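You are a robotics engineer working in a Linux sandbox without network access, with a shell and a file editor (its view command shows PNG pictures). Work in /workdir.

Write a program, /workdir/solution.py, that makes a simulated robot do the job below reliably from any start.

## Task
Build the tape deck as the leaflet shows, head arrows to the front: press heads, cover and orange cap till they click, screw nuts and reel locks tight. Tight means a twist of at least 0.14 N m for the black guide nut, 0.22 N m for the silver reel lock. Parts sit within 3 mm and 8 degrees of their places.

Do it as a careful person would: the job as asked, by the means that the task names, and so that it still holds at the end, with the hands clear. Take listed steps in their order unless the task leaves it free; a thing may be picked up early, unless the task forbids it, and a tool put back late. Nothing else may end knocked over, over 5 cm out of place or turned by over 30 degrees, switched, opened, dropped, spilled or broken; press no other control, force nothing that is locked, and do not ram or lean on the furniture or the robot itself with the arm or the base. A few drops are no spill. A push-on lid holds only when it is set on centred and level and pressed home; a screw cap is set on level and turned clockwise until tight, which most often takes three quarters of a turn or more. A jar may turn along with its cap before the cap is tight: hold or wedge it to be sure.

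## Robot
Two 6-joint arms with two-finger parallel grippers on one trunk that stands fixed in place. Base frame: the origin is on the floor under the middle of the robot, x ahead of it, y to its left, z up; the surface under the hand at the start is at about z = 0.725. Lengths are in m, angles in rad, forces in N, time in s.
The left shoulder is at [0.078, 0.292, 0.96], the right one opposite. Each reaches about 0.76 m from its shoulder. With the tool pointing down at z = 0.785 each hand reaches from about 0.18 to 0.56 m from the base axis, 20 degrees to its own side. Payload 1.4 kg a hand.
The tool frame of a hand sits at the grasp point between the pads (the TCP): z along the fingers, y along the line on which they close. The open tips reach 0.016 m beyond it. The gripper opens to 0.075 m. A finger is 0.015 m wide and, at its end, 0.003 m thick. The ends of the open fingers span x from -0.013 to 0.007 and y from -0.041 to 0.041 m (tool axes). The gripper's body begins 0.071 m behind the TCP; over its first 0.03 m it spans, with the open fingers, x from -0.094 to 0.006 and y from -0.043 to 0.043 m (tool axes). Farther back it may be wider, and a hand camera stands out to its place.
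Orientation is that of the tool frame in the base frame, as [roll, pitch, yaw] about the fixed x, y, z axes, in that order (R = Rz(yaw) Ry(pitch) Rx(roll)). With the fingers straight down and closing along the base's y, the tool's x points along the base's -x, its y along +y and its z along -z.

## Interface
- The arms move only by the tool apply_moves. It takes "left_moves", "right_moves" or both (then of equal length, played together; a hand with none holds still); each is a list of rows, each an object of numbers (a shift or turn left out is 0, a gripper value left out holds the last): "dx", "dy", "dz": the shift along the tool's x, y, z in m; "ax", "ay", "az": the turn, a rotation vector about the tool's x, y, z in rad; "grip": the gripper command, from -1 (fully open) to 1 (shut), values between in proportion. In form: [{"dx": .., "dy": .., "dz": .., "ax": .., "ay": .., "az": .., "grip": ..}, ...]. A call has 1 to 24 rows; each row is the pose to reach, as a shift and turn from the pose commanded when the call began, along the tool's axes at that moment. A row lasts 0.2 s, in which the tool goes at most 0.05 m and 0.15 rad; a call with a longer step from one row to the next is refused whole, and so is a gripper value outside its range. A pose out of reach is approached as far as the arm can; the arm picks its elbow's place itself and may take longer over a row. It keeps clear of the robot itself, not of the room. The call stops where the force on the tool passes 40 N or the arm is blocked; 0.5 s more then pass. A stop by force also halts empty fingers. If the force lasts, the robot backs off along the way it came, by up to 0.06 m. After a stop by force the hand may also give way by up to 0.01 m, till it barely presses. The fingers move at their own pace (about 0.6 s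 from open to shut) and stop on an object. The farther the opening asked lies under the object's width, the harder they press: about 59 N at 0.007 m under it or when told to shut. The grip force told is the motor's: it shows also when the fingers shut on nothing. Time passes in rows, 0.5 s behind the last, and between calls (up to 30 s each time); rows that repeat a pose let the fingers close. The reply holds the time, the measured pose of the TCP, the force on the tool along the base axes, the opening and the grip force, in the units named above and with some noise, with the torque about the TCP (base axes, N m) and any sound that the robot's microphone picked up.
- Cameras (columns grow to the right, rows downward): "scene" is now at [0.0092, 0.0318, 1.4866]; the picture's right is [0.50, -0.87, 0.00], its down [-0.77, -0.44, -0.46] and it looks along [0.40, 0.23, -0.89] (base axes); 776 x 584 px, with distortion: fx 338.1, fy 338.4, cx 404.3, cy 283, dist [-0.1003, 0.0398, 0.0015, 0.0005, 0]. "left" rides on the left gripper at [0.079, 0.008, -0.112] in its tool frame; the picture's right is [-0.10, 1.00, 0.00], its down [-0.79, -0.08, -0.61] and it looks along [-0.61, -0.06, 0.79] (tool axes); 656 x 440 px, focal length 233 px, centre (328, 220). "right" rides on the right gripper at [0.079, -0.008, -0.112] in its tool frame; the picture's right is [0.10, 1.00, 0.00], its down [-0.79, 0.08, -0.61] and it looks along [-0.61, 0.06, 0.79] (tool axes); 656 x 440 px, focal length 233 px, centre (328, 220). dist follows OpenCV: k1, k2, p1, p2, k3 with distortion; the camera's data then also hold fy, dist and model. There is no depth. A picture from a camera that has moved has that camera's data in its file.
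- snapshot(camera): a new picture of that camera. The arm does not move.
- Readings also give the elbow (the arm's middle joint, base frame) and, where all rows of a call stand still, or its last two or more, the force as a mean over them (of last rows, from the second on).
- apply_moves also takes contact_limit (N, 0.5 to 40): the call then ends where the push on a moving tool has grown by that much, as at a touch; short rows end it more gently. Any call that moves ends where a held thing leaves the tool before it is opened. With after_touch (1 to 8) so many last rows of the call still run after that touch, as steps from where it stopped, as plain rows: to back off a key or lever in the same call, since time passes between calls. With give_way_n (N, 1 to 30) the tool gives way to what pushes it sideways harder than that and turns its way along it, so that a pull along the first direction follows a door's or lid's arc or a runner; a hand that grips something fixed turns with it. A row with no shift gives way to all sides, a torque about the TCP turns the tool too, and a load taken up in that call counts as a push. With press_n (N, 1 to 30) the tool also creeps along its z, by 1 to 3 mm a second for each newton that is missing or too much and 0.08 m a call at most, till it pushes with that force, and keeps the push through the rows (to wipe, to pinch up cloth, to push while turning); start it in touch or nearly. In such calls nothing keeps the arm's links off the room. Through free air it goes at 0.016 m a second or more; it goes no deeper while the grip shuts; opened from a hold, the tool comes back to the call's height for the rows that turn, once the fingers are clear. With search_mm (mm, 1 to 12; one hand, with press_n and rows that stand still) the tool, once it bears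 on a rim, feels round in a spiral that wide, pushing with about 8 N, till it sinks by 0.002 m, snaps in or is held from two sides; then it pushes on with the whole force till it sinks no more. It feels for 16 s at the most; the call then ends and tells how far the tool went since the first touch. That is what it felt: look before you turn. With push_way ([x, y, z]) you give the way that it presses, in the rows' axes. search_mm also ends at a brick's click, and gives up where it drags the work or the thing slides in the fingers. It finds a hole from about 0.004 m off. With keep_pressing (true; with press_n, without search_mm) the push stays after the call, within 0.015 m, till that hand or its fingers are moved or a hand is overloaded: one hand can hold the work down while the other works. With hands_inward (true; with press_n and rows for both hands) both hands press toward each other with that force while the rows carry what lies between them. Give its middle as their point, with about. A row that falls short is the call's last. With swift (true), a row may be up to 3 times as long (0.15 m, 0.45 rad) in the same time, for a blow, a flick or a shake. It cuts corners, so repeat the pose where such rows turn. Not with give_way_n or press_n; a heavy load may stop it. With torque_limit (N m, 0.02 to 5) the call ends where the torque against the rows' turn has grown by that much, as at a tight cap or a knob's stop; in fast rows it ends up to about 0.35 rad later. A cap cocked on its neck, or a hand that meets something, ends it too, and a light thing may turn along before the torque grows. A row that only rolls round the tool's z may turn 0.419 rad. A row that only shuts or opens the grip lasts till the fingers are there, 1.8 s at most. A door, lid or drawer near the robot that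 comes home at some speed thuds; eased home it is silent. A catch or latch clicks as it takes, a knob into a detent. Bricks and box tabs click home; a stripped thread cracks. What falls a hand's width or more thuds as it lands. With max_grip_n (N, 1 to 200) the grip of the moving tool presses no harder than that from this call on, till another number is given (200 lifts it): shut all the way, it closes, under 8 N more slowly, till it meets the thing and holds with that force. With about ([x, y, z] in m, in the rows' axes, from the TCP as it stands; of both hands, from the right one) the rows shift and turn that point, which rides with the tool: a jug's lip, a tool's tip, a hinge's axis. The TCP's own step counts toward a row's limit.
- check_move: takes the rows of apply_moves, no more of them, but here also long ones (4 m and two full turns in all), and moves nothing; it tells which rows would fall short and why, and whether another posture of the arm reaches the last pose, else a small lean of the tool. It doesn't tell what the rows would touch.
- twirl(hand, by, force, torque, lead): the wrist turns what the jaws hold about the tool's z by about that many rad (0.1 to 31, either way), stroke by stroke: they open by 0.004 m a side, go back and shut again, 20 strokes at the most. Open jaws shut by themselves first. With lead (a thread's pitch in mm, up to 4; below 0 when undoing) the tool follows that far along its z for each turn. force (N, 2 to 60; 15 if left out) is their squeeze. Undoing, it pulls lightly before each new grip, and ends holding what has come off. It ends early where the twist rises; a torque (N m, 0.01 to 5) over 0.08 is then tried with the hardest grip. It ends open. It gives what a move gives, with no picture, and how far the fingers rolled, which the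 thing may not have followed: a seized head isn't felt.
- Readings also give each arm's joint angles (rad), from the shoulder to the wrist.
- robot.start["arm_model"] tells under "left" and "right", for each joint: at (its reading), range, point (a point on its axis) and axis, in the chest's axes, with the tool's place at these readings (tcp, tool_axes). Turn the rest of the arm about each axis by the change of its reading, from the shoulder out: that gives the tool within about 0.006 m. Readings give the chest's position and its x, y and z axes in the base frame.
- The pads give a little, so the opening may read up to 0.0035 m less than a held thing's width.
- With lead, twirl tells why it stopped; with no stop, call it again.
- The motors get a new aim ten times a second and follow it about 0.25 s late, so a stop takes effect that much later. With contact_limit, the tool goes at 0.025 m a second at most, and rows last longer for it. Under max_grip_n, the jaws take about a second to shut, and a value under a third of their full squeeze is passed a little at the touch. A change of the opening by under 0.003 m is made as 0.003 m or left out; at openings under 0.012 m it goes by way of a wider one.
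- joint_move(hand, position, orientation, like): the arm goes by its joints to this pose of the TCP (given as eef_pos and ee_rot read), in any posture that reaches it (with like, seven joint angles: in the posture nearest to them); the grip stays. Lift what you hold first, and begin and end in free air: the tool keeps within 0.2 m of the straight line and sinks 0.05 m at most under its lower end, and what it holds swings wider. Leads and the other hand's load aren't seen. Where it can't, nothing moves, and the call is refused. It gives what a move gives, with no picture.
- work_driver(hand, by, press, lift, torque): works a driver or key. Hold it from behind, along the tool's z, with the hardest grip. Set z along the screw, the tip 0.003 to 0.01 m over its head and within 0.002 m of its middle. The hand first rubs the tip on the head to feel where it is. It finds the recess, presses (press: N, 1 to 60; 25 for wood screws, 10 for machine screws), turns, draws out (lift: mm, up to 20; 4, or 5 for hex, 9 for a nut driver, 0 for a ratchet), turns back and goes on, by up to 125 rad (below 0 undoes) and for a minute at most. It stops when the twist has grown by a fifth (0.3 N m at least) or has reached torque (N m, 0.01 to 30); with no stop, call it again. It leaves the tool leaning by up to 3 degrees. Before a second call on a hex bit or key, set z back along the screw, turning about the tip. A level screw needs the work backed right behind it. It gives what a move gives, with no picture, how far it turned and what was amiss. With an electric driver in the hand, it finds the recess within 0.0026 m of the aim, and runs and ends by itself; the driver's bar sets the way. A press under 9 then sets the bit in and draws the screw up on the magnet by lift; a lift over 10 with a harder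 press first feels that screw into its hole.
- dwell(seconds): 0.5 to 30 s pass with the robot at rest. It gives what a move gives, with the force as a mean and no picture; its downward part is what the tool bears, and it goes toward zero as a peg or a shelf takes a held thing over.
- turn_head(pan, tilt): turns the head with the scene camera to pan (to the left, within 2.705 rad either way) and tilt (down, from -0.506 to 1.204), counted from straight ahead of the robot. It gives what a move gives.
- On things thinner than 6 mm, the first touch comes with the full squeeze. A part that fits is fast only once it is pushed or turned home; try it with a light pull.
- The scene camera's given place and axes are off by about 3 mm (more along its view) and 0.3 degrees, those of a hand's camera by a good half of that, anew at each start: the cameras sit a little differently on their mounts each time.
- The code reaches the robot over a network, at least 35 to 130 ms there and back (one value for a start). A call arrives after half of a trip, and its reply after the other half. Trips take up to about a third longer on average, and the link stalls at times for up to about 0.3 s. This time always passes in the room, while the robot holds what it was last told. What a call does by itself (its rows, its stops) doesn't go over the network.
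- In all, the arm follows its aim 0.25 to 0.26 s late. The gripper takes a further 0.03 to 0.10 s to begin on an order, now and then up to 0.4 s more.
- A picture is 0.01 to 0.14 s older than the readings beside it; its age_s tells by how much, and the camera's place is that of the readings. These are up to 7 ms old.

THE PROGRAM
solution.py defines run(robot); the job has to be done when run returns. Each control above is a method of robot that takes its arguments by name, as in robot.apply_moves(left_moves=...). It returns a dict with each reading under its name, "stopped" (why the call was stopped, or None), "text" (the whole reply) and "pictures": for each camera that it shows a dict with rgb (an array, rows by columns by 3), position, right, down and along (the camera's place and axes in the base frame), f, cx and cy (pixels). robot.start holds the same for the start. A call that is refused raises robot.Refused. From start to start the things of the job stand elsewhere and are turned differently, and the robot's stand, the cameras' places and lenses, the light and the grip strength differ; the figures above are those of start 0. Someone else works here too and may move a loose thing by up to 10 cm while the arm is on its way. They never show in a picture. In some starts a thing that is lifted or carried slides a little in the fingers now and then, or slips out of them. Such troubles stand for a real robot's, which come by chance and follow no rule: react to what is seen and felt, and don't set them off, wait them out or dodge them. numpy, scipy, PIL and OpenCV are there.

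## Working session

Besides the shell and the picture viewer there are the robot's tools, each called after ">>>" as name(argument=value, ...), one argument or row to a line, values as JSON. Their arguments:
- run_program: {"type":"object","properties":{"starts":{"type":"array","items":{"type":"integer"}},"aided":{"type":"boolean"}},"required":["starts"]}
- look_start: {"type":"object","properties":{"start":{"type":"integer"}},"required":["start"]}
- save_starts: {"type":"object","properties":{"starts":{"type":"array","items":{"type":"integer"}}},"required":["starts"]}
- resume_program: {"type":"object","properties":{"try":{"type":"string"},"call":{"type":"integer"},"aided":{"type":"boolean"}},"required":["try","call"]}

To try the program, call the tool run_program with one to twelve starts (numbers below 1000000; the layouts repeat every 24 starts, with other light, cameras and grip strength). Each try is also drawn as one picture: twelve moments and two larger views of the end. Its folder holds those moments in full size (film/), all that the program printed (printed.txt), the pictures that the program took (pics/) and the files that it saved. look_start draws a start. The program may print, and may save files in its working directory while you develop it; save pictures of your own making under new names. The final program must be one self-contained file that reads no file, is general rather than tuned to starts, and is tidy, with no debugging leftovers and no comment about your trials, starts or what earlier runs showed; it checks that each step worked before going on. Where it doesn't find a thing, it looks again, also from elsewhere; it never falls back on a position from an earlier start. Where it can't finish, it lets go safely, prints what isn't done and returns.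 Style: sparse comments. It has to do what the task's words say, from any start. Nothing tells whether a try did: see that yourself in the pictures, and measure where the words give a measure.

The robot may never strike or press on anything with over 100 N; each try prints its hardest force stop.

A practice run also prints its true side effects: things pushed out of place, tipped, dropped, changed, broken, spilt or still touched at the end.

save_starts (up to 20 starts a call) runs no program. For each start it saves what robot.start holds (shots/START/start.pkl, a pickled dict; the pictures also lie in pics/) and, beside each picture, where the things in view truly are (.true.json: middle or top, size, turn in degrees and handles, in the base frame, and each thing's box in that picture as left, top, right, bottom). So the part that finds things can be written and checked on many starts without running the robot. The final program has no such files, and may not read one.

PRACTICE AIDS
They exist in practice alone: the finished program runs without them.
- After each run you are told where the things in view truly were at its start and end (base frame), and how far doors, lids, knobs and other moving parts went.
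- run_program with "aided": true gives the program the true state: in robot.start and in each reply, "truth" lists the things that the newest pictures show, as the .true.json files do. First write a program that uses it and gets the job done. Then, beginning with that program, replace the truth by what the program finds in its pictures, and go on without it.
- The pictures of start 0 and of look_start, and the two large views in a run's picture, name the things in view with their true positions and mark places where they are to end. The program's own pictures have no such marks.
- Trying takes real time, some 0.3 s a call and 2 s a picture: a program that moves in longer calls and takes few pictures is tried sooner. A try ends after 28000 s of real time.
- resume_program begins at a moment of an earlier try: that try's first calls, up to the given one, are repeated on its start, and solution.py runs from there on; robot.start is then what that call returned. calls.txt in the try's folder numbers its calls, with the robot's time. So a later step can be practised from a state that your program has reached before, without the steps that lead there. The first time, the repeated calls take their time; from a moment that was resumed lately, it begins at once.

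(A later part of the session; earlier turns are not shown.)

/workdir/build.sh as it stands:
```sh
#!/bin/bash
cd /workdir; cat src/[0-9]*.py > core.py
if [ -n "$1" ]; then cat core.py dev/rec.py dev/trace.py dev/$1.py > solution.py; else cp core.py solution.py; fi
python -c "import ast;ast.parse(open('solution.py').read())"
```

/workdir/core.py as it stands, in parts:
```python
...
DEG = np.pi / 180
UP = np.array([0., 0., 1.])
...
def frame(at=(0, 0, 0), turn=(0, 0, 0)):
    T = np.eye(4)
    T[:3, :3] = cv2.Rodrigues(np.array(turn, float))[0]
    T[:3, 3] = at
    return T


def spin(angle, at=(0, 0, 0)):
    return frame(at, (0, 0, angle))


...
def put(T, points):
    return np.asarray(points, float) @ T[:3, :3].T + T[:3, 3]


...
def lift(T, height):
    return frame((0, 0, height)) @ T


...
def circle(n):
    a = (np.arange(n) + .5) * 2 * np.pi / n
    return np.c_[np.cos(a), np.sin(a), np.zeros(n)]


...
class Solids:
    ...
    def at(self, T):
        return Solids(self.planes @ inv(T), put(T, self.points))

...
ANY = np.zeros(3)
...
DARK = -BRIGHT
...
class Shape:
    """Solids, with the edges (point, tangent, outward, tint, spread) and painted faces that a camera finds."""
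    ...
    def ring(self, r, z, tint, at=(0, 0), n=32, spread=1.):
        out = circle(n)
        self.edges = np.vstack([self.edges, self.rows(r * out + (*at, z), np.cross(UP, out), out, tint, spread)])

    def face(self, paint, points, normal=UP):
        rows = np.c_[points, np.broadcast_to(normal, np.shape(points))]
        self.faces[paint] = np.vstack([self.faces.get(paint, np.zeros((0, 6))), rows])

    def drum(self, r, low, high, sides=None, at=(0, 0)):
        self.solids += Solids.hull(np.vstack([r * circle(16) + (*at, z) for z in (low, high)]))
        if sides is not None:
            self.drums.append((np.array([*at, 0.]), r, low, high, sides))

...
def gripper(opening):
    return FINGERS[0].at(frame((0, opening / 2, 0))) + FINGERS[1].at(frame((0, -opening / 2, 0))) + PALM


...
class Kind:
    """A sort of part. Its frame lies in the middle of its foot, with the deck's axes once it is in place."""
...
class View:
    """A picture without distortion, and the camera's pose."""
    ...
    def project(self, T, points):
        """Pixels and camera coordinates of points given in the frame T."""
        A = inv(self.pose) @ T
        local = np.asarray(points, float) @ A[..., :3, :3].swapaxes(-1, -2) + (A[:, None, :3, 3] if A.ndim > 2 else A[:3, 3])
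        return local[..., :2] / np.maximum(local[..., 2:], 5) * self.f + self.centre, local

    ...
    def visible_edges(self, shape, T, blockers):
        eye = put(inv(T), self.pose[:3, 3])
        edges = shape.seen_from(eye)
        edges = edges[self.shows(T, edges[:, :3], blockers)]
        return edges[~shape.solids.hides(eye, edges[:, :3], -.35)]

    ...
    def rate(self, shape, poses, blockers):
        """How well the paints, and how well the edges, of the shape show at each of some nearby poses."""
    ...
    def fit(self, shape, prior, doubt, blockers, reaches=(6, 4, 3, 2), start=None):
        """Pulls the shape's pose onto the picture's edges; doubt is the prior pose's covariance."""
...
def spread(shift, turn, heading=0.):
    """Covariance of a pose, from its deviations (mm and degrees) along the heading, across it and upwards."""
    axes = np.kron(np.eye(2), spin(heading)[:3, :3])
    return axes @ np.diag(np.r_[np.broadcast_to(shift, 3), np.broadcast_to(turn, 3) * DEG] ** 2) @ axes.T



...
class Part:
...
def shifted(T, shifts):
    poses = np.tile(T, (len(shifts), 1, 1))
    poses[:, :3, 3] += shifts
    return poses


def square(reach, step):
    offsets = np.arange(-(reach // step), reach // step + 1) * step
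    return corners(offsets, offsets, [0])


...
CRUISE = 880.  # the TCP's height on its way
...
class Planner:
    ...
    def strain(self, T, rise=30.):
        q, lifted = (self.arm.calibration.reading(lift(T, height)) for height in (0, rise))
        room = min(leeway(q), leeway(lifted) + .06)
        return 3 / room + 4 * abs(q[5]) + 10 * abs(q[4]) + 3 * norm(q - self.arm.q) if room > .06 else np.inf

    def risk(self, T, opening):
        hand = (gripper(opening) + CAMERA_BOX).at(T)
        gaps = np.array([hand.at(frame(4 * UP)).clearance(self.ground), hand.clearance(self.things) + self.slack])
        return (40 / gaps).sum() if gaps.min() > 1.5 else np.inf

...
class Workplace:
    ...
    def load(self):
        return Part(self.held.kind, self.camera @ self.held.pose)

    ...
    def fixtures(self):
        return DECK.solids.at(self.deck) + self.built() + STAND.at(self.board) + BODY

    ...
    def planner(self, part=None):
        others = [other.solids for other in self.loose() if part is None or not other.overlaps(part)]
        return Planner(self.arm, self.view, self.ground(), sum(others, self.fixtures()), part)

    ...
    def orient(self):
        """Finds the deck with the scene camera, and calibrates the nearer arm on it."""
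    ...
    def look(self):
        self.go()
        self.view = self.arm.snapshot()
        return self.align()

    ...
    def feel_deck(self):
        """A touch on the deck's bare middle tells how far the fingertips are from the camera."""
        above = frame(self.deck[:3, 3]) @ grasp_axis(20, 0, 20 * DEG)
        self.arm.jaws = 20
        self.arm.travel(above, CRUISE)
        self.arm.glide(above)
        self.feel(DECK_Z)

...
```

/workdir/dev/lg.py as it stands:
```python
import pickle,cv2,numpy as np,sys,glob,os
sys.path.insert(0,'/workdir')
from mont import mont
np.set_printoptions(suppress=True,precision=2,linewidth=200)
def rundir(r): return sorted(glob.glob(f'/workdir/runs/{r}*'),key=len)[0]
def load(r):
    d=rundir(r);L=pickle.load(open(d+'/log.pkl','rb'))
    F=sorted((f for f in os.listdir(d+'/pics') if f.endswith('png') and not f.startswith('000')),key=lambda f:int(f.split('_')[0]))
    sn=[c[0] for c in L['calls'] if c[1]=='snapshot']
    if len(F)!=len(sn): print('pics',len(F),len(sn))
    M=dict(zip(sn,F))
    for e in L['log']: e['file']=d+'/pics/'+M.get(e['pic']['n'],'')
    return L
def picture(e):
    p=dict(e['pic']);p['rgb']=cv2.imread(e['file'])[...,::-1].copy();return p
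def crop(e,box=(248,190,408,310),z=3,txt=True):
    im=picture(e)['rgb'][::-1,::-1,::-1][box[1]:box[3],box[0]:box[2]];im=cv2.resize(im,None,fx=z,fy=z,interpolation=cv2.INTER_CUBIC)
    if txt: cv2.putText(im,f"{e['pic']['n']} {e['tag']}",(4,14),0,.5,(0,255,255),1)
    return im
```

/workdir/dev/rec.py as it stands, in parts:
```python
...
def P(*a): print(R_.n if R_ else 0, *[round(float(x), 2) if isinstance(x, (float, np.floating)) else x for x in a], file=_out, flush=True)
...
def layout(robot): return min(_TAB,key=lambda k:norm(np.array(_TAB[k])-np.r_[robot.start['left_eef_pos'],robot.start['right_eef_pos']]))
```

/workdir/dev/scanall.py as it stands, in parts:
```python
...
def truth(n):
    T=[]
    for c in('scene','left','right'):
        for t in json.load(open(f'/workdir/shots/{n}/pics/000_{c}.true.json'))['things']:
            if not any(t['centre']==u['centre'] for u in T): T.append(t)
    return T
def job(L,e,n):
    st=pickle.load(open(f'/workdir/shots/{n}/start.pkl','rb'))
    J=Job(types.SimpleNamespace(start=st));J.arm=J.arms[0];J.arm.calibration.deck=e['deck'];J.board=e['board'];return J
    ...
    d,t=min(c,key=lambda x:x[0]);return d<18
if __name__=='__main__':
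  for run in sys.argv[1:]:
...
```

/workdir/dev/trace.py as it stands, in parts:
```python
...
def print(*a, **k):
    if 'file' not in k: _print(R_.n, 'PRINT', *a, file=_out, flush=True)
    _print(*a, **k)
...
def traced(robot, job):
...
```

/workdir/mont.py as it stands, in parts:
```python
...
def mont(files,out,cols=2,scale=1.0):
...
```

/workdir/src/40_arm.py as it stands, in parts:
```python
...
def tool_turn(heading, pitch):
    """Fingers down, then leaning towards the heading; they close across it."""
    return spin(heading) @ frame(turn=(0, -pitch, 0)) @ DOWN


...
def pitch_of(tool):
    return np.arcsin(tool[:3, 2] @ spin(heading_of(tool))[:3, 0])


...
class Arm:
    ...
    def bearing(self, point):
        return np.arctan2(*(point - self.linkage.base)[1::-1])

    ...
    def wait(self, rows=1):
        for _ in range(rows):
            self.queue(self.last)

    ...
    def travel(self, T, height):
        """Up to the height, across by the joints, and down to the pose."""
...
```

View /workdir/v/a.png

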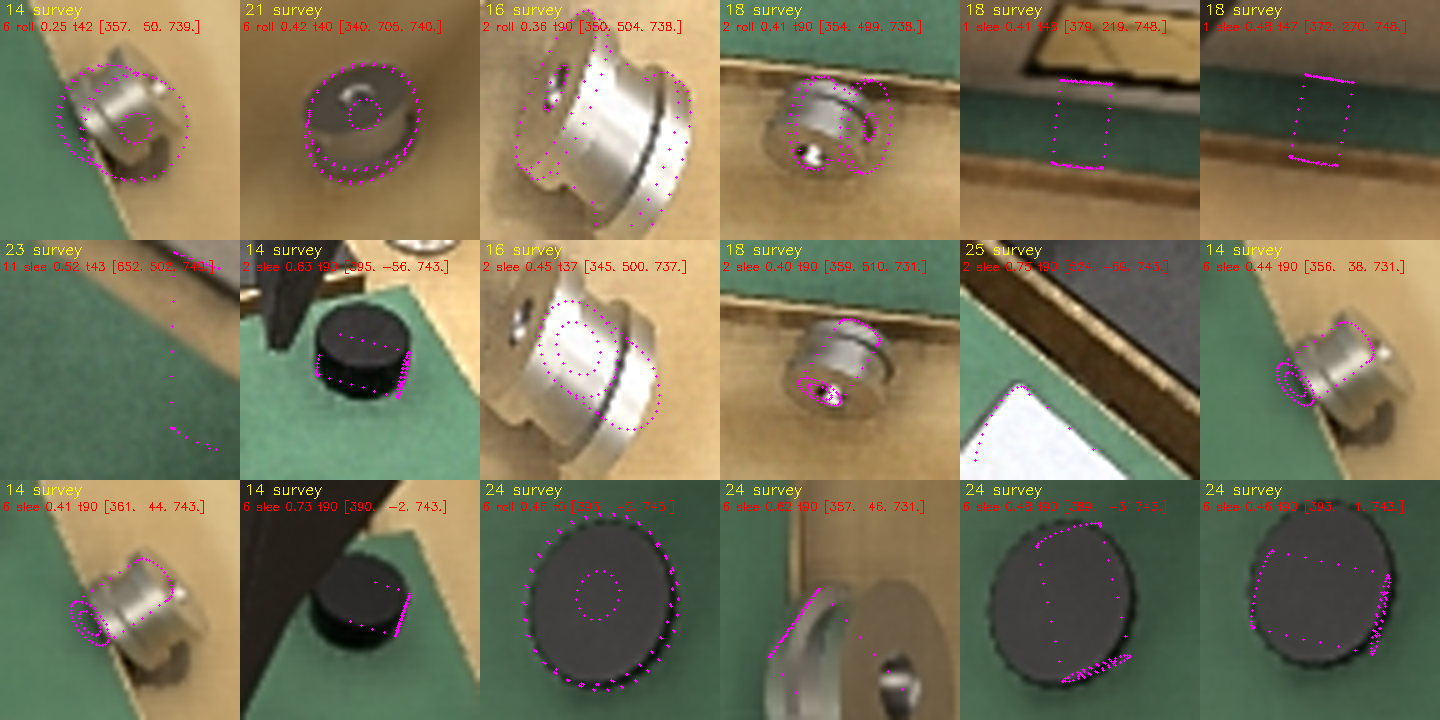

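```bash
cd /workdir && python - <<'E'
import sys;sys.path.insert(0,'/workdir/dev')
from scanall import *
for n in (2,5,6,15): print([t for t in truth(n) if t['tilt']>5])
print([(t['name'],t['centre'],t['size']) for t in truth(2) if t['name'] not in K])
E
cat > dev/e6.py <<'E'

class J(Traced):
    def build(s):
        s.orient(); s.feel_deck(); s.tag = 'data'
        c = np.array({2: (348, 506, 738), 5: (351, 525, 738), 6: (360, 46, 740), 15: (347, 21, 738)}[layout(s.robot)], float)
        pl = s.planner(); b = s.arm.bearing(c); s.arm.jaws = 44
        for h, p, up, off in [(0, 0, 140, (0, 90, 0)), (0, 0, 140, (-40, -120, 0)), (-50, 0, 45, 0), (0, 0, 45, 0), (50, 0, 45, 0), (0, -25, 45, 0), (-b / DEG, -45, 45, 0), (-b / DEG, -45, 6, 0), (-b / DEG, -20, 45, 0), (-b / DEG, 20, 45, 0), (-b / DEG, 45, 45, 0), (-b / DEG, 45, 10, 0)]:
            T = lift(frame(c + off) @ tool_turn(b + h * DEG, p * DEG), up)
            if pl.strain(T, 0) + pl.risk(T, 44) == np.inf: P('skip', h, p, up, pl.strain(T, 0), pl.risk(T, 44)); continue
            s.arm.travel(T, CRUISE); s.arm.wait(2); s.look()
        s.todo = []
def run(robot): traced(robot, J)
E
./build.sh e6
```

```text
[{'name': 'guide roller', 'centre': [0.348, 0.506, 0.738], 'size': [0.026, 0.026, 0.016], 'yaw': 94.0, 'tilt': 90, 'foot_top_z': [0.719, 0.756], 'box': [342, 239, 352, 249]}]
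[{'name': 'guide roller', 'centre': [0.351, 0.525, 0.738], 'size': [0.026, 0.026, 0.016], 'yaw': -89.0, 'tilt': 90, 'foot_top_z': [0.722, 0.753], 'box': [291, 239, 304, 253]}]
[{'name': 'guide roller', 'centre': [0.36, 0.046, 0.74], 'size': [0.026, 0.026, 0.016], 'yaw': -92.0, 'tilt': 45, 'foot_top_z': [0.723, 0.756], 'box': [456, 318, 471, 335]}]
[{'name': 'guide roller', 'centre': [0.347, 0.021, 0.738], 'size': [0.026, 0.026, 0.016], 'yaw': -88.0, 'tilt': 90, 'foot_top_z': [0.719, 0.756], 'box': [488, 330, 502, 344]}]
[('bare tape deck', [0.51, 0.27, 0.784], [0.346, 0.244, 0.094])]
```

>>> run_program(
  starts=[2,5,6,15,26,29,30,39,54],
  aided=true,
)

```text
start 2: the program ran to its end; ended at 74 s after 33 calls; force stops 0; side effects: none; picture: runs/016_start2/film.png
truly, at the start (base frame, m): bare tape deck middle [0.51, 0.27, 0.784], turned -90.0 degrees; brass spacer middle [0.408, 0.706, 0.73], turned 107.0 degrees; guide roller middle [0.348, 0.506, 0.738], turned 94.0 degrees; brass spacer middle [0.314, 0.059, 0.73], turned 112.0 degrees; guide roller middle [0.352, -0.111, 0.733], turned 88.0 degrees; capstan sleeve middle [0.453, 0.058, 0.748], turned -90.0 degrees; rubber pinch roller middle [0.453, 0.007, 0.744], turned -90.0 degrees; full silver reel middle [0.605, 0.538, 0.748], turned -90.0 degrees; empty gold reel middle [0.605, 0.002, 0.748], turned -90.0 degrees; black guide nut middle [0.398, 0.591, 0.743], turned -90.0 degrees; silver reel lock middle [0.455, 0.592, 0.744], turned -90.0 degrees; black guide nut middle [0.398, -0.051, 0.743], turned -90.0 degrees; silver reel lock middle [0.455, -0.052, 0.744], turned -90.0 degrees; black erase head middle [0.51, 0.537, 0.747], turned -78.0 degrees; red record head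 middle [0.51, 0.589, 0.747], turned -105.0 degrees; green playback head middle [0.51, 0.485, 0.747], turned -82.0 degrees
truly, at the end (base frame, m): bare tape deck middle [0.51, 0.27, 0.784], turned -90.0 degrees; brass spacer middle [0.408, 0.706, 0.73], turned 107.0 degrees; guide roller middle [0.348, 0.506, 0.738], turned 94.0 degrees; brass spacer middle [0.314, 0.059, 0.73], turned 112.0 degrees; guide roller middle [0.352, -0.111, 0.733], turned 88.0 degrees; capstan sleeve middle [0.453, 0.058, 0.748], turned -90.0 degrees; rubber pinch roller middle [0.453, 0.007, 0.744], turned -90.0 degrees; full silver reel middle [0.605, 0.538, 0.748], turned -90.0 degrees; empty gold reel middle [0.605, 0.002, 0.748], turned -90.0 degrees; black guide nut middle [0.398, 0.591, 0.743], turned -90.0 degrees; silver reel lock middle [0.455, 0.592, 0.744], turned -90.0 degrees; black guide nut middle [0.398, -0.051, 0.743], turned -90.0 degrees; silver reel lock middle [0.455, -0.052, 0.744], turned -90.0 degrees; black erase head middle [0.51, 0.537, 0.747], turned -78.0 degrees; red record head middle [0.51, 0.589, 0.747], turned -105.0 degrees; green playback head middle [0.51, 0.485, 0.747], turned -82.0 degrees
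todo 0

start 5: the program ran to its end; ended at 73 s after 31 calls; force stops 0; side effects: none; picture: runs/016_start5/film.png
truly, at the start (base frame, m): bare tape deck middle [0.51, 0.27, 0.784], turned -90.0 degrees; brass spacer middle [0.314, 0.553, 0.73], turned 166.0 degrees; guide roller middle [0.351, 0.525, 0.738], turned -89.0 degrees; brass spacer middle [0.213, 0.077, 0.73], turned 47.0 degrees; guide roller middle [0.353, -0.051, 0.733], turned -83.0 degrees; capstan sleeve middle [0.453, 0.058, 0.748], turned -90.0 degrees; rubber pinch roller middle [0.453, 0.007, 0.744], turned -90.0 degrees; full silver reel middle [0.605, 0.538, 0.748], turned -90.0 degrees; empty gold reel middle [0.605, 0.002, 0.748], turned -90.0 degrees; black guide nut middle [0.384, 0.607, 0.743], turned 178.0 degrees; silver reel lock middle [0.455, 0.592, 0.744], turned -90.0 degrees; black guide nut middle [0.398, -0.051, 0.743], turned -90.0 degrees; silver reel lock middle [0.455, -0.052, 0.744], turned -90.0 degrees; black erase head middle [0.51, 0.537, 0.747], turned -78.0 degrees; red record head middle [0.51, 0.589, 0.747], turned -105.0 degrees; green playback head middle [0.51, 0.485, 0.747], turned -82.0 degrees
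truly, at the end (base frame, m): bare tape deck middle [0.51, 0.27, 0.784], turned -90.0 degrees; brass spacer middle [0.244, 0.553, 0.73], turned 164.0 degrees; guide roller middle [0.351, 0.525, 0.738], turned -89.0 degrees; brass spacer middle [0.213, 0.077, 0.73], turned 47.0 degrees; guide roller middle [0.353, -0.051, 0.733], turned -83.0 degrees; capstan sleeve middle [0.453, 0.058, 0.748], turned -90.0 degrees; rubber pinch roller middle [0.453, 0.007, 0.744], turned -90.0 degrees; full silver reel middle [0.605, 0.538, 0.748], turned -90.0 degrees; empty gold reel middle [0.605, 0.002, 0.748], turned -90.0 degrees; black guide nut middle [0.384, 0.607, 0.743], turned 178.0 degrees; silver reel lock middle [0.455, 0.592, 0.744], turned -90.0 degrees; black guide nut middle [0.398, -0.051, 0.743], turned -90.0 degrees; silver reel lock middle [0.455, -0.052, 0.744], turned -90.0 degrees; black erase head middle [0.51, 0.537, 0.747], turned -78.0 degrees; red record head middle [0.51, 0.589, 0.747], turned -105.0 degrees; green playback head middle [0.51, 0.485, 0.747], turned -82.0 degrees
todo 0

start 6: the program ran to its end; ended at 68 s after 30 calls; force stops 0; side effects: none; picture: runs/016_start6/film.png
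truly, at the start (base frame, m): bare tape deck middle [0.51, 0.32, 0.784], turned -90.0 degrees; brass spacer middle [0.327, 0.492, 0.73], turned -29.0 degrees; guide roller middle [0.342, 0.706, 0.733], turned -29.0 degrees; brass spacer middle [0.215, 0.094, 0.73], turned -135.0 degrees; guide roller middle [0.36, 0.046, 0.74], turned -92.0 degrees; capstan sleeve middle [0.453, 0.108, 0.748], turned -90.0 degrees; rubber pinch roller middle [0.453, 0.057, 0.744], turned -90.0 degrees; full silver reel middle [0.605, 0.588, 0.748], turned -90.0 degrees; empty gold reel middle [0.605, 0.052, 0.748], turned -90.0 degrees; black guide nut middle [0.398, 0.641, 0.743], turned -90.0 degrees; silver reel lock middle [0.455, 0.642, 0.744], turned -90.0 degrees; black guide nut middle [0.398, -0.001, 0.743], turned -90.0 degrees; silver reel lock middle [0.455, -0.002, 0.744], turned -90.0 degrees; black erase head middle [0.51, 0.587, 0.747], turned -78.0 degrees; red record head middle [0.514, 0.624, 0.747], turned 96.0 degrees; green playback head middle [0.51, 0.535, 0.747], turned -82.0 degrees
truly, at the end (base frame, m): bare tape deck middle [0.51, 0.32, 0.784], turned -90.0 degrees; brass spacer middle [0.327, 0.492, 0.73], turned -29.0 degrees; guide roller middle [0.342, 0.706, 0.733], turned -29.0 degrees; brass spacer middle [0.215, 0.094, 0.73], turned -135.0 degrees; guide roller middle [0.36, 0.046, 0.74], turned -92.0 degrees; capstan sleeve middle [0.453, 0.108, 0.748], turned -90.0 degrees; rubber pinch roller middle [0.453, 0.057, 0.744], turned -90.0 degrees; full silver reel middle [0.605, 0.588, 0.748], turned -90.0 degrees; empty gold reel middle [0.605, 0.052, 0.748], turned -90.0 degrees; black guide nut middle [0.398, 0.641, 0.743], turned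 -90.0 degrees; silver reel lock middle [0.455, 0.642, 0.744], turned -90.0 degrees; black guide nut middle [0.398, -0.001, 0.743], turned -90.0 degrees; silver reel lock middle [0.455, -0.002, 0.744], turned -90.0 degrees; black erase head middle [0.51, 0.587, 0.747], turned -78.0 degrees; red record head middle [0.514, 0.624, 0.747], turned 96.0 degrees; green playback head middle [0.51, 0.535, 0.747], turned -82.0 degrees
todo 0

start 15: the program ran to its end; ended at 68 s after 30 calls; force stops 0; side effects: none; picture: runs/016_start15/film.png
truly, at the start (base frame, m): bare tape deck middle [0.51, 0.27, 0.784], turned -90.0 degrees; brass spacer middle [0.238, 0.655, 0.73], turned 37.0 degrees; guide roller middle [0.323, 0.441, 0.733], turned 48.0 degrees; brass spacer middle [0.361, -0.085, 0.73], turned -141.0 degrees; guide roller middle [0.347, 0.021, 0.738], turned -88.0 degrees; capstan sleeve middle [0.453, 0.058, 0.748], turned -90.0 degrees; rubber pinch roller middle [0.453, 0.007, 0.744], turned -90.0 degrees; full silver reel middle [0.605, 0.538, 0.748], turned -90.0 degrees; empty gold reel middle [0.605, 0.002, 0.748], turned -90.0 degrees; black guide nut middle [0.398, 0.591, 0.743], turned -90.0 degrees; silver reel lock middle [0.455, 0.592, 0.744], turned -90.0 degrees; black guide nut middle [0.406, -0.042, 0.743], turned -28.0 degrees; silver reel lock middle [0.455, -0.052, 0.744], turned -90.0 degrees; black erase head middle [0.51, 0.537, 0.747], turned -78.0 degrees; red record head middle [0.51, 0.589, 0.747], turned -105.0 degrees; green playback head middle [0.51, 0.485, 0.747], turned -82.0 degrees
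truly, at the end (base frame, m): bare tape deck middle [0.51, 0.27, 0.784], turned -90.0 degrees; guide roller middle [0.323, 0.441, 0.733], turned 48.0 degrees; brass spacer middle [0.361, -0.085, 0.73], turned -141.0 degrees; guide roller middle [0.347, 0.021, 0.738], turned -88.0 degrees; capstan sleeve middle [0.453, 0.058, 0.748], turned -90.0 degrees; rubber pinch roller middle [0.453, 0.007, 0.744], turned -90.0 degrees; full silver reel middle [0.605, 0.538, 0.748], turned -90.0 degrees; empty gold reel middle [0.605, 0.002, 0.748], turned -90.0 degrees; black guide nut middle [0.398, 0.591, 0.743], turned -90.0 degrees; silver reel lock middle [0.455, 0.592, 0.744], turned -90.0 degrees; black guide nut middle [0.406, -0.042, 0.743], turned -28.0 degrees; silver reel lock middle [0.455, -0.052, 0.744], turned -90.0 degrees; black erase head middle [0.51, 0.537, 0.747], turned -78.0 degrees; red record head middle [0.51, 0.589, 0.747], turned -105.0 degrees; green playback head middle [0.51, 0.485, 0.747], turned -82.0 degrees; head cover middle [0.511, 0.002, 0.751], turned -90.0 degrees
todo 0

start 26: the program ran to its end; ended at 32 s after 12 calls; force stops 0; side effects: pb deck base is still touched; picture: runs/016_start26/film.png
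truly, at the start (base frame, m): bare tape deck middle [0.51, 0.27, 0.784], turned -90.0 degrees; brass spacer middle [0.408, 0.706, 0.73], turned 107.0 degrees; guide roller middle [0.348, 0.506, 0.738], turned 94.0 degrees; brass spacer middle [0.314, 0.059, 0.73], turned 112.0 degrees; guide roller middle [0.352, -0.111, 0.733], turned 88.0 degrees; capstan sleeve middle [0.453, 0.058, 0.748], turned -90.0 degrees; rubber pinch roller middle [0.453, 0.007, 0.744], turned -90.0 degrees; full silver reel middle [0.605, 0.538, 0.748], turned -90.0 degrees; empty gold reel middle [0.605, 0.002, 0.748], turned -90.0 degrees; black guide nut middle [0.398, 0.591, 0.743], turned -90.0 degrees; silver reel lock middle [0.455, 0.592, 0.744], turned -90.0 degrees; black guide nut middle [0.398, -0.051, 0.743], turned -90.0 degrees; silver reel lock middle [0.455, -0.052, 0.744], turned -90.0 degrees; black erase head middle [0.51, 0.537, 0.747], turned -78.0 degrees; red record head middle [0.51, 0.589, 0.747], turned -105.0 degrees; green playback head middle [0.51, 0.485, 0.747], turned -82.0 degrees
truly, at the end (base frame, m): bare tape deck middle [0.51, 0.27, 0.784], turned -90.0 degrees; brass spacer middle [0.408, 0.706, 0.73], turned 107.0 degrees; brass spacer middle [0.314, 0.059, 0.73], turned 112.0 degrees; guide roller middle [0.352, -0.111, 0.733], turned 88.0 degrees; capstan sleeve middle [0.453, 0.058, 0.748], turned -90.0 degrees; rubber pinch roller middle [0.453, 0.007, 0.744], turned -90.0 degrees; full silver reel middle [0.605, 0.538, 0.748], turned -90.0 degrees; empty gold reel middle [0.605, 0.002, 0.748], turned -90.0 degrees; black guide nut middle [0.398, -0.051, 0.743], turned -90.0 degrees; silver reel lock middle [0.455, -0.052, 0.744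], turned -90.0 degrees; green playback head middle [0.51, 0.485, 0.747], turned -82.0 degrees; head cover middle [0.511, 0.002, 0.751], turned -90.0 degrees; tape deck parts board middle [0.52, 0.27, 0.731], turned -90.0 degrees; tape deck leaflet middle [0.807, 0.238, 0.858], turned -90.0 degrees; blue synth plug middle [0.511, -0.126, 0.744], turned 0.0 degrees; blue synth plug middle [0.474, -0.126, 0.744], turned 0.0 degrees
Traceback (most recent call last):
  File "solution.py", line 1950, in traced
    try: stage()
         ~~~~~^^
  File "solution.py", line 1959, in build
    c = np.array({2: (348, 506, 738), 5: (351, 525, 738), 6: (360, 46, 740), 15: (347, 21, 738)}[layout(s.robot)], float)
                 ~~~~~~~~~~~~~~~~~~~~~~~~~~~~~~~~~~~~~~~~~~~~~~~~~~~~~~~~~~~~~~~~~~~~~~~~~~~~~~~^^^^^^^^^^^^^^^^^
KeyError: 10

start 29: the program ran to its end; ended at 33 s after 12 calls; force stops 0; side effects: pb deck base is still touched; picture: runs/016_start29/film.png
truly, at the start (base frame, m): bare tape deck middle [0.51, 0.27, 0.784], turned -90.0 degrees; brass spacer middle [0.314, 0.553, 0.73], turned 166.0 degrees; guide roller middle [0.351, 0.525, 0.738], turned -89.0 degrees; brass spacer middle [0.213, 0.077, 0.73], turned 47.0 degrees; guide roller middle [0.353, -0.051, 0.733], turned -83.0 degrees; capstan sleeve middle [0.453, 0.058, 0.748], turned -90.0 degrees; rubber pinch roller middle [0.453, 0.007, 0.744], turned -90.0 degrees; full silver reel middle [0.605, 0.538, 0.748], turned -90.0 degrees; empty gold reel middle [0.605, 0.002, 0.748], turned -90.0 degrees; black guide nut middle [0.384, 0.607, 0.743], turned 178.0 degrees; silver reel lock middle [0.455, 0.592, 0.744], turned -90.0 degrees; black guide nut middle [0.398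, -0.051, 0.743], turned -90.0 degrees; silver reel lock middle [0.455, -0.052, 0.744], turned -90.0 degrees; black erase head middle [0.51, 0.537, 0.747], turned -78.0 degrees; red record head middle [0.51, 0.589, 0.747], turned -105.0 degrees; green playback head middle [0.51, 0.485, 0.747], turned -82.0 degrees
truly, at the end (base frame, m): bare tape deck middle [0.51, 0.27, 0.784], turned -90.0 degrees; brass spacer middle [0.213, 0.077, 0.73], turned 47.0 degrees; guide roller middle [0.353, -0.051, 0.733], turned -83.0 degrees; capstan sleeve middle [0.453, 0.058, 0.748], turned -90.0 degrees; rubber pinch roller middle [0.453, 0.007, 0.744], turned -90.0 degrees; full silver reel middle [0.605, 0.538, 0.748], turned -90.0 degrees; empty gold reel middle [0.605, 0.002, 0.748], turned -90.0 degrees; black guide nut middle [0.398, -0.051, 0.743], turned -90.0 degrees; silver reel lock middle [0.455, -0.052, 0.744], turned -90.0 degrees; head cover middle [0.511, 0.002, 0.751], turned -90.0 degrees; tape deck parts board middle [0.52, 0.27, 0.731], turned -90.0 degrees; tape deck leaflet middle [0.788, 0.159, 0.858], turned -89.0 degrees; blue synth plug middle [0.512, -0.126, 0.744], turned 0.0 degrees; blue synth plug middle [0.474, -0.126, 0.744], turned 0.0 degrees; green synth plug middle [0.549, -0.126, 0.744], turned 0.0 degrees; red synth plug middle [0.438, -0.126, 0.744], turned 0.0 degrees
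Traceback (most recent call last):
  File "solution.py", line 1950, in traced
    try: stage()
         ~~~~~^^
  File "solution.py", line 1959, in build
    c = np.array({2: (348, 506, 738), 5: (351, 525, 738), 6: (360, 46, 740), 15: (347, 21, 738)}[layout(s.robot)], float)
                 ~~~~~~~~~~~~~~~~~~~~~~~~~~~~~~~~~~~~~~~~~~~~~~~~~~~~~~~~~~~~~~~~~~~~~~~~~~~~~~~^^^^^^^^^^^^^^^^^
KeyError: 14

start 30: the program ran to its end; ended at 32 s after 12 calls; force stops 0; side effects: pb deck base is still touched; picture: runs/016_start30/film.png
truly, at the start (base frame, m): bare tape deck middle [0.51, 0.32, 0.784], turned -90.0 degrees; brass spacer middle [0.327, 0.492, 0.73], turned -29.0 degrees; guide roller middle [0.342, 0.706, 0.733], turned -29.0 degrees; brass spacer middle [0.215, 0.094, 0.73], turned -135.0 degrees; guide roller middle [0.36, 0.046, 0.74], turned -92.0 degrees; capstan sleeve middle [0.453, 0.108, 0.748], turned -90.0 degrees; rubber pinch roller middle [0.453, 0.057, 0.744], turned -90.0 degrees; full silver reel middle [0.605, 0.588, 0.748], turned -90.0 degrees; empty gold reel middle [0.605, 0.052, 0.748], turned -90.0 degrees; black guide nut middle [0.398, 0.641, 0.743], turned -90.0 degrees; silver reel lock middle [0.455, 0.642, 0.744], turned -90.0 degrees; black guide nut middle [0.398, -0.001, 0.743], turned -90.0 degrees; silver reel lock middle [0.455, -0.002, 0.744], turned -90.0 degrees; black erase head middle [0.51, 0.587, 0.747], turned -78.0 degrees; red record head middle [0.514, 0.624, 0.747], turned 96.0 degrees; green playback head middle [0.51, 0.535, 0.747], turned -82.0 degrees
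truly, at the end (base frame, m): bare tape deck middle [0.51, 0.32, 0.784], turned -90.0 degrees; guide roller middle [0.342, 0.706, 0.733], turned -29.0 degrees; brass spacer middle [0.215, 0.094, 0.73], turned -135.0 degrees; guide roller middle [0.36, 0.046, 0.74], turned -92.0 degrees; capstan sleeve middle [0.453, 0.108, 0.748], turned -90.0 degrees; rubber pinch roller middle [0.453, 0.057, 0.744], turned -90.0 degrees; full silver reel middle [0.605, 0.588, 0.748], turned -90.0 degrees; empty gold reel middle [0.605, 0.052, 0.748], turned -90.0 degrees; black guide nut middle [0.398, -0.001, 0.743], turned -90.0 degrees; silver reel lock middle [0.455, -0.002, 0.744], turned -90.0 degrees; head cover middle [0.511, 0.052, 0.751], turned -90.0 degrees; tape deck parts board middle [0.52, 0.32, 0.731], turned -90.0 degrees; tape deck leaflet middle [0.79, 0.296, 0.858], turned -90.0 degrees; blue synth plug middle [0.512, -0.076, 0.744], turned 0.0 degrees; blue synth plug middle [0.474, -0.076, 0.744], turned 0.0 degrees; green synth plug middle [0.549, -0.076, 0.744], turned 0.0 degrees
Traceback (most recent call last):
  File "solution.py", line 1950, in traced
    try: stage()
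         ~~~~~^^
  File "solution.py", line 1959, in build
    c = np.array({2: (348, 506, 738), 5: (351, 525, 738), 6: (360, 46, 740), 15: (347, 21, 738)}[layout(s.robot)], float)
                 ~~~~~~~~~~~~~~~~~~~~~~~~~~~~~~~~~~~~~~~~~~~~~~~~~~~~~~~~~~~~~~~~~~~~~~~~~~~~~~~^^^^^^^^^^^^^^^^^
KeyError: 13

start 39: the program ran to its end; ended at 31 s after 12 calls; force stops 0; side effects: pb deck base is still touched; picture: runs/016_start39/film.png
truly, at the start (base frame, m): bare tape deck middle [0.51, 0.27, 0.784], turned -90.0 degrees; brass spacer middle [0.238, 0.655, 0.73], turned 37.0 degrees; guide roller middle [0.323, 0.441, 0.733], turned 48.0 degrees; brass spacer middle [0.361, -0.085, 0.73], turned -141.0 degrees; guide roller middle [0.347, 0.021, 0.738], turned -88.0 degrees; capstan sleeve middle [0.453, 0.058, 0.748], turned -90.0 degrees; rubber pinch roller middle [0.453, 0.007, 0.744], turned -90.0 degrees; full silver reel middle [0.605, 0.538, 0.748], turned -90.0 degrees; empty gold reel middle [0.605, 0.002, 0.748], turned -90.0 degrees; black guide nut middle [0.398, 0.591, 0.743], turned -90.0 degrees; silver reel lock middle [0.455, 0.592, 0.744], turned -90.0 degrees; black guide nut middle [0.406, -0.042, 0.743], turned -28.0 degrees; silver reel lock middle [0.455, -0.052, 0.744], turned -90.0 degrees; black erase head middle [0.51, 0.537, 0.747], turned -78.0 degrees; red record head middle [0.51, 0.589, 0.747], turned -105.0 degrees; green playback head middle [0.51, 0.485, 0.747], turned -82.0 degrees
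truly, at the end (base frame, m): bare tape deck middle [0.51, 0.27, 0.784], turned -90.0 degrees; brass spacer middle [0.238, 0.655, 0.73], turned 37.0 degrees; guide roller middle [0.323, 0.441, 0.733], turned 48.0 degrees; brass spacer middle [0.361, -0.085, 0.73], turned -141.0 degrees; guide roller middle [0.347, 0.021, 0.738], turned -88.0 degrees; capstan sleeve middle [0.453, 0.058, 0.748], turned -90.0 degrees; rubber pinch roller middle [0.453, 0.007, 0.744], turned -90.0 degrees; full silver reel middle [0.605, 0.538, 0.748], turned -90.0 degrees; empty gold reel middle [0.605, 0.002, 0.748], turned -90.0 degrees; black guide nut middle [0.406, -0.042, 0.743], turned -28.0 degrees; silver reel lock middle [0.455, -0.052, 0.744], turned -90.0 degrees; green playback head middle [0.51, 0.485, 0.747], turned -82.0 degrees; head cover middle [0.511, 0.002, 0.751], turned -90.0 degrees; tape deck parts board middle [0.52, 0.27, 0.731], turned -90.0 degrees; tape deck leaflet middle [0.788, 0.276, 0.858], turned -89.0 degrees; blue synth plug middle [0.511, -0.126, 0.744], turned 0.0 degrees
Traceback (most recent call last):
  File "solution.py", line 1950, in traced
    try: stage()
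         ~~~~~^^
  File "solution.py", line 1959, in build
    c = np.array({2: (348, 506, 738), 5: (351, 525, 738), 6: (360, 46, 740), 15: (347, 21, 738)}[layout(s.robot)], float)
                 ~~~~~~~~~~~~~~~~~~~~~~~~~~~~~~~~~~~~~~~~~~~~~~~~~~~~~~~~~~~~~~~~~~~~~~~~~~~~~~~^^^^^^^^^^^^^^^^^
KeyError: 9

start 54: the program ran to its end; ended at 32 s after 12 calls; force stops 0; side effects: pb deck base is still touched; picture: runs/016_start54/film.png
truly, at the start (base frame, m): bare tape deck middle [0.51, 0.32, 0.784], turned -90.0 degrees; brass spacer middle [0.327, 0.492, 0.73], turned -29.0 degrees; guide roller middle [0.342, 0.706, 0.733], turned -29.0 degrees; brass spacer middle [0.215, 0.094, 0.73], turned -135.0 degrees; guide roller middle [0.36, 0.046, 0.74], turned -92.0 degrees; capstan sleeve middle [0.453, 0.108, 0.748], turned -90.0 degrees; rubber pinch roller middle [0.453, 0.057, 0.744], turned -90.0 degrees; full silver reel middle [0.605, 0.588, 0.748], turned -90.0 degrees; empty gold reel middle [0.605, 0.052, 0.748], turned -90.0 degrees; black guide nut middle [0.398, 0.641, 0.743], turned -90.0 degrees; silver reel lock middle [0.455, 0.642, 0.744], turned -90.0 degrees; black guide nut middle [0.398, -0.001, 0.743], turned -90.0 degrees; silver reel lock middle [0.455, -0.002, 0.744], turned -90.0 degrees; black erase head middle [0.51, 0.587, 0.747], turned -78.0 degrees; red record head middle [0.514, 0.624, 0.747], turned 96.0 degrees; green playback head middle [0.51, 0.535, 0.747], turned -82.0 degrees
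truly, at the end (base frame, m): bare tape deck middle [0.51, 0.32, 0.784], turned -90.0 degrees; guide roller middle [0.342, 0.706, 0.733], turned -29.0 degrees; brass spacer middle [0.215, 0.094, 0.73], turned -135.0 degrees; guide roller middle [0.36, 0.046, 0.74], turned -92.0 degrees; capstan sleeve middle [0.453, 0.108, 0.748], turned -90.0 degrees; rubber pinch roller middle [0.453, 0.057, 0.744], turned -90.0 degrees; full silver reel middle [0.605, 0.588, 0.748], turned -90.0 degrees; empty gold reel middle [0.605, 0.052, 0.748], turned -90.0 degrees; black guide nut middle [0.398, -0.001, 0.743], turned -90.0 degrees; silver reel lock middle [0.455, -0.002, 0.744], turned -90.0 degrees; head cover middle [0.511, 0.052, 0.751], turned -90.0 degrees; tape deck parts board middle [0.52, 0.32, 0.731], turned -90.0 degrees; tape deck leaflet middle [0.79, 0.297, 0.858], turned -90.0 degrees; blue synth plug middle [0.512, -0.076, 0.744], turned 0.0 degrees; blue synth plug middle [0.474, -0.076, 0.744], turned 0.0 degrees; green synth plug middle [0.549, -0.076, 0.744], turned 0.0 degrees
Traceback (most recent call last):
  File "solution.py", line 1950, in traced
    try: stage()
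         ~~~~~^^
  File "solution.py", line 1959, in build
    c = np.array({2: (348, 506, 738), 5: (351, 525, 738), 6: (360, 46, 740), 15: (347, 21, 738)}[layout(s.robot)], float)
                 ~~~~~~~~~~~~~~~~~~~~~~~~~~~~~~~~~~~~~~~~~~~~~~~~~~~~~~~~~~~~~~~~~~~~~~~~~~~~~~~^^^^^^^^^^^^^^^^^
KeyError: 12
```

```bash
cd /workdir && cat > dev/fallen.py <<'E'
import sys;sys.path.insert(0,'/workdir/dev')
from scanall import *
C={2:(348,506,738),5:(351,525,738),6:(360,46,740),15:(347,21,738)}
def data():
    for n,c in C.items():
        L=load(f'016_start{n}')
        for e in L['log']:
            if e['tag']=='data':
                J=job(L,e,n);yield n,e,J,View(picture(e),e['cam'],e['gain']),gripper(e['opening']).at(e['tool'])+J.fixtures(),np.array(c,float)
def shot(e,v,c,parts=(),txt='',size=150):
    px,loc=v.project(np.eye(4),c[None]);h=int(24*v.f/loc[0,2]);u=np.array([655,439])-px[0];x,y=np.clip(u.round().astype(int),h,[655-h,439-h]);z=size/2/h
    im=cv2.resize(picture(e)['rgb'][::-1,::-1,::-1][y-h:y+h,x-h:x+h],(size,size),interpolation=cv2.INTER_CUBIC)
    for p in parts:
        ed=v.visible_edges(p.kind.shape,p.pose,gripper(e['opening']).at(e['tool']))
        for u in v.project(p.pose,ed[:,:3])[0]: cv2.circle(im,tuple(np.int32(((np.array([655,439])-u-(x-h,y-h)+.5)*z-.5).round())),0,(255,0,255),-1)
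    cv2.putText(im,txt,(2,10),0,.38,(0,0,255),1);return im
if __name__=='__main__':
    mont([shot(e,v,c,txt=f"{n} {e['pic']['n']} p{pitch_of(e['tool'])/DEG:.0f}") for n,e,J,v,bl,c in data()],'/workdir/v/a.png',10)
E
python dev/fallen.py; grep -h skip runs/016_start*/out.txt
```

```text
14 skip 0 0 140 inf 0.82
20 skip 0 -25 45 inf 1.81
20 skip 44.19 -45 45 inf 2.72
20 skip 44.19 -45 6 inf inf
24 skip -35.58 -45 45 inf 3.65
24 skip -35.58 -45 6 inf inf
22 skip 0 -25 45 inf 1.93
22 skip -37.71 -45 45 inf 2.64
22 skip -37.71 -45 6 inf inf
22 skip 0 -25 45 inf 1.84
22 skip 40.25 -45 45 inf 2.27
22 skip 40.25 -45 6 inf inf
28 skip 40.25 45 10 13.03 inf
```

View /workdir/v/a.png

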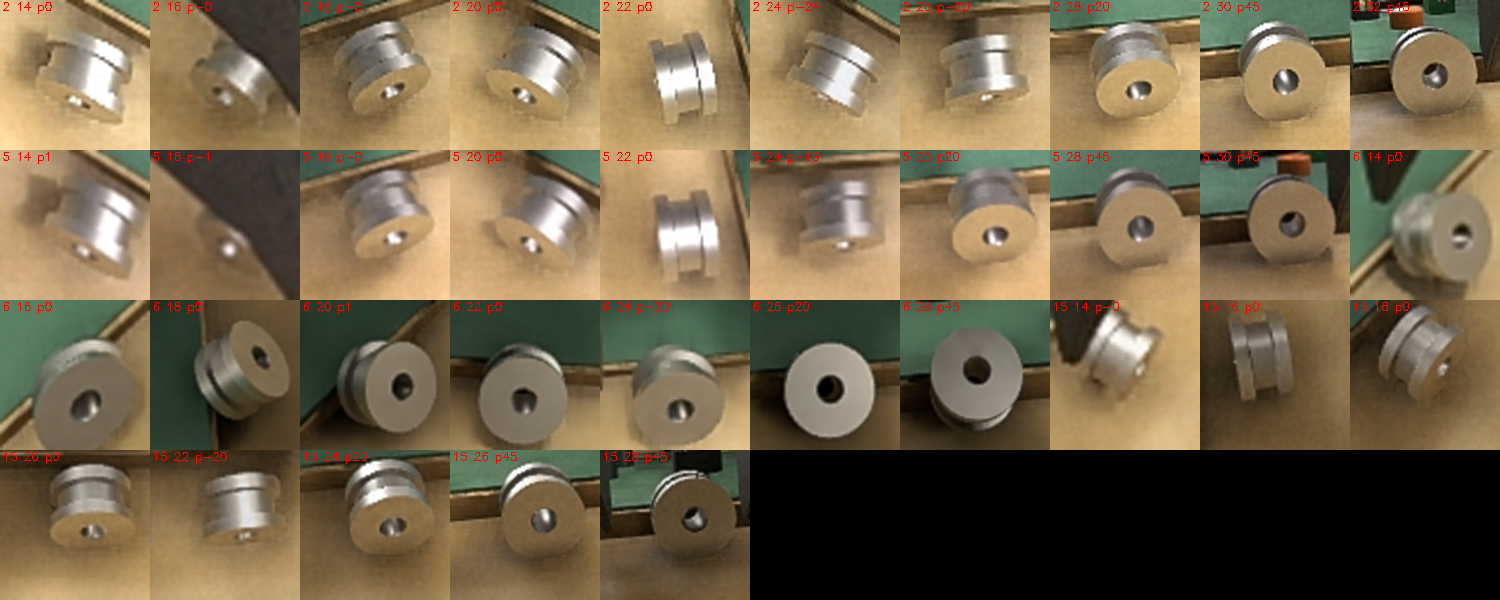

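```bash
cd /workdir && cat > /tmp/f.py <<'E'
import sys;sys.path.insert(0,'/workdir/dev')
from fallen import *
import core
def rs(fl=2,w=10,R=13,sp=1.8,rim=False,bore=DARK):
    s = Shape()
    s.drum(w, fl, 16-fl, ANY)
    s.face("steel", np.vstack([w * circle(12) + (0, 0, z) for z in (5, 11)]), np.vstack([circle(12)] * 2))
    for inner, outer, way in ((fl, 0, -1), (16-fl, 16, 1)):
        s.drum(R, *sorted((inner, outer)))
        s.ring(R, outer, ANY)
        s.ring(R, inner, ANY, spread=sp)
        s.ring(3.7, outer, bore, n=16, spread=.8)
        s.face("steel", 9.5 * circle(12) + (0, 0, outer), way * UP)
    return s
D=list(data())
def start(n,c): return frame(c)@spin({2:4,5:1,6:178,15:2}[n]*DEG)@frame(turn=(0,(45 if n==6 else 90)*DEG,0))@frame((0,0,-8))
def best(sh,v,T,bl):
    P=shifted(T,square(8,1));T=P[v.rate(sh,P,bl)[1].argmax()]
    T=v.fit(sh,T,spread((3,3,1),(3,3,5)),bl,(3,2,2)).pose;return T,v.rate(sh,T[None],bl)[1][0]
if __name__=='__main__':
  for kw in [{},dict(fl=2.5),dict(fl=3),dict(fl=3.5),dict(fl=3,w=10.5),dict(fl=3,w=11),dict(fl=3,w=11.5),dict(fl=3,w=11,R=12.7),dict(fl=3,w=11,bore=ANY)]:
    sh=rs(**kw);print(kw,np.mean([best(sh,v,start(n,c),bl)[1] for n,e,J,v,bl,c in D]).round(3))
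  k=Kind('r',rs(3,11),(26,26,16),1)
  mont([shot(e,v,c,[Part(k,(b:=best(k.shape,v,start(n,c),bl))[0])],txt=f"{n} {e['pic']['n']} {b[1]:.2f} {(put(b[0],k.middle)-c).round()}") for n,e,J,v,bl,c in D],'/workdir/v/a.png',10)
E
python /tmp/f.py
```

```text
{} 0.552
{'fl': 2.5} 0.553
{'fl': 3} 0.562
{'fl': 3.5} 0.57
{'fl': 3, 'w': 10.5} 0.563
{'fl': 3, 'w': 11} 0.562
{'fl': 3, 'w': 11.5} 0.56
{'fl': 3, 'w': 11, 'R': 12.7} 0.561
{'fl': 3, 'w': 11, 'bore': array([0., 0., 0.])} 0.613
```

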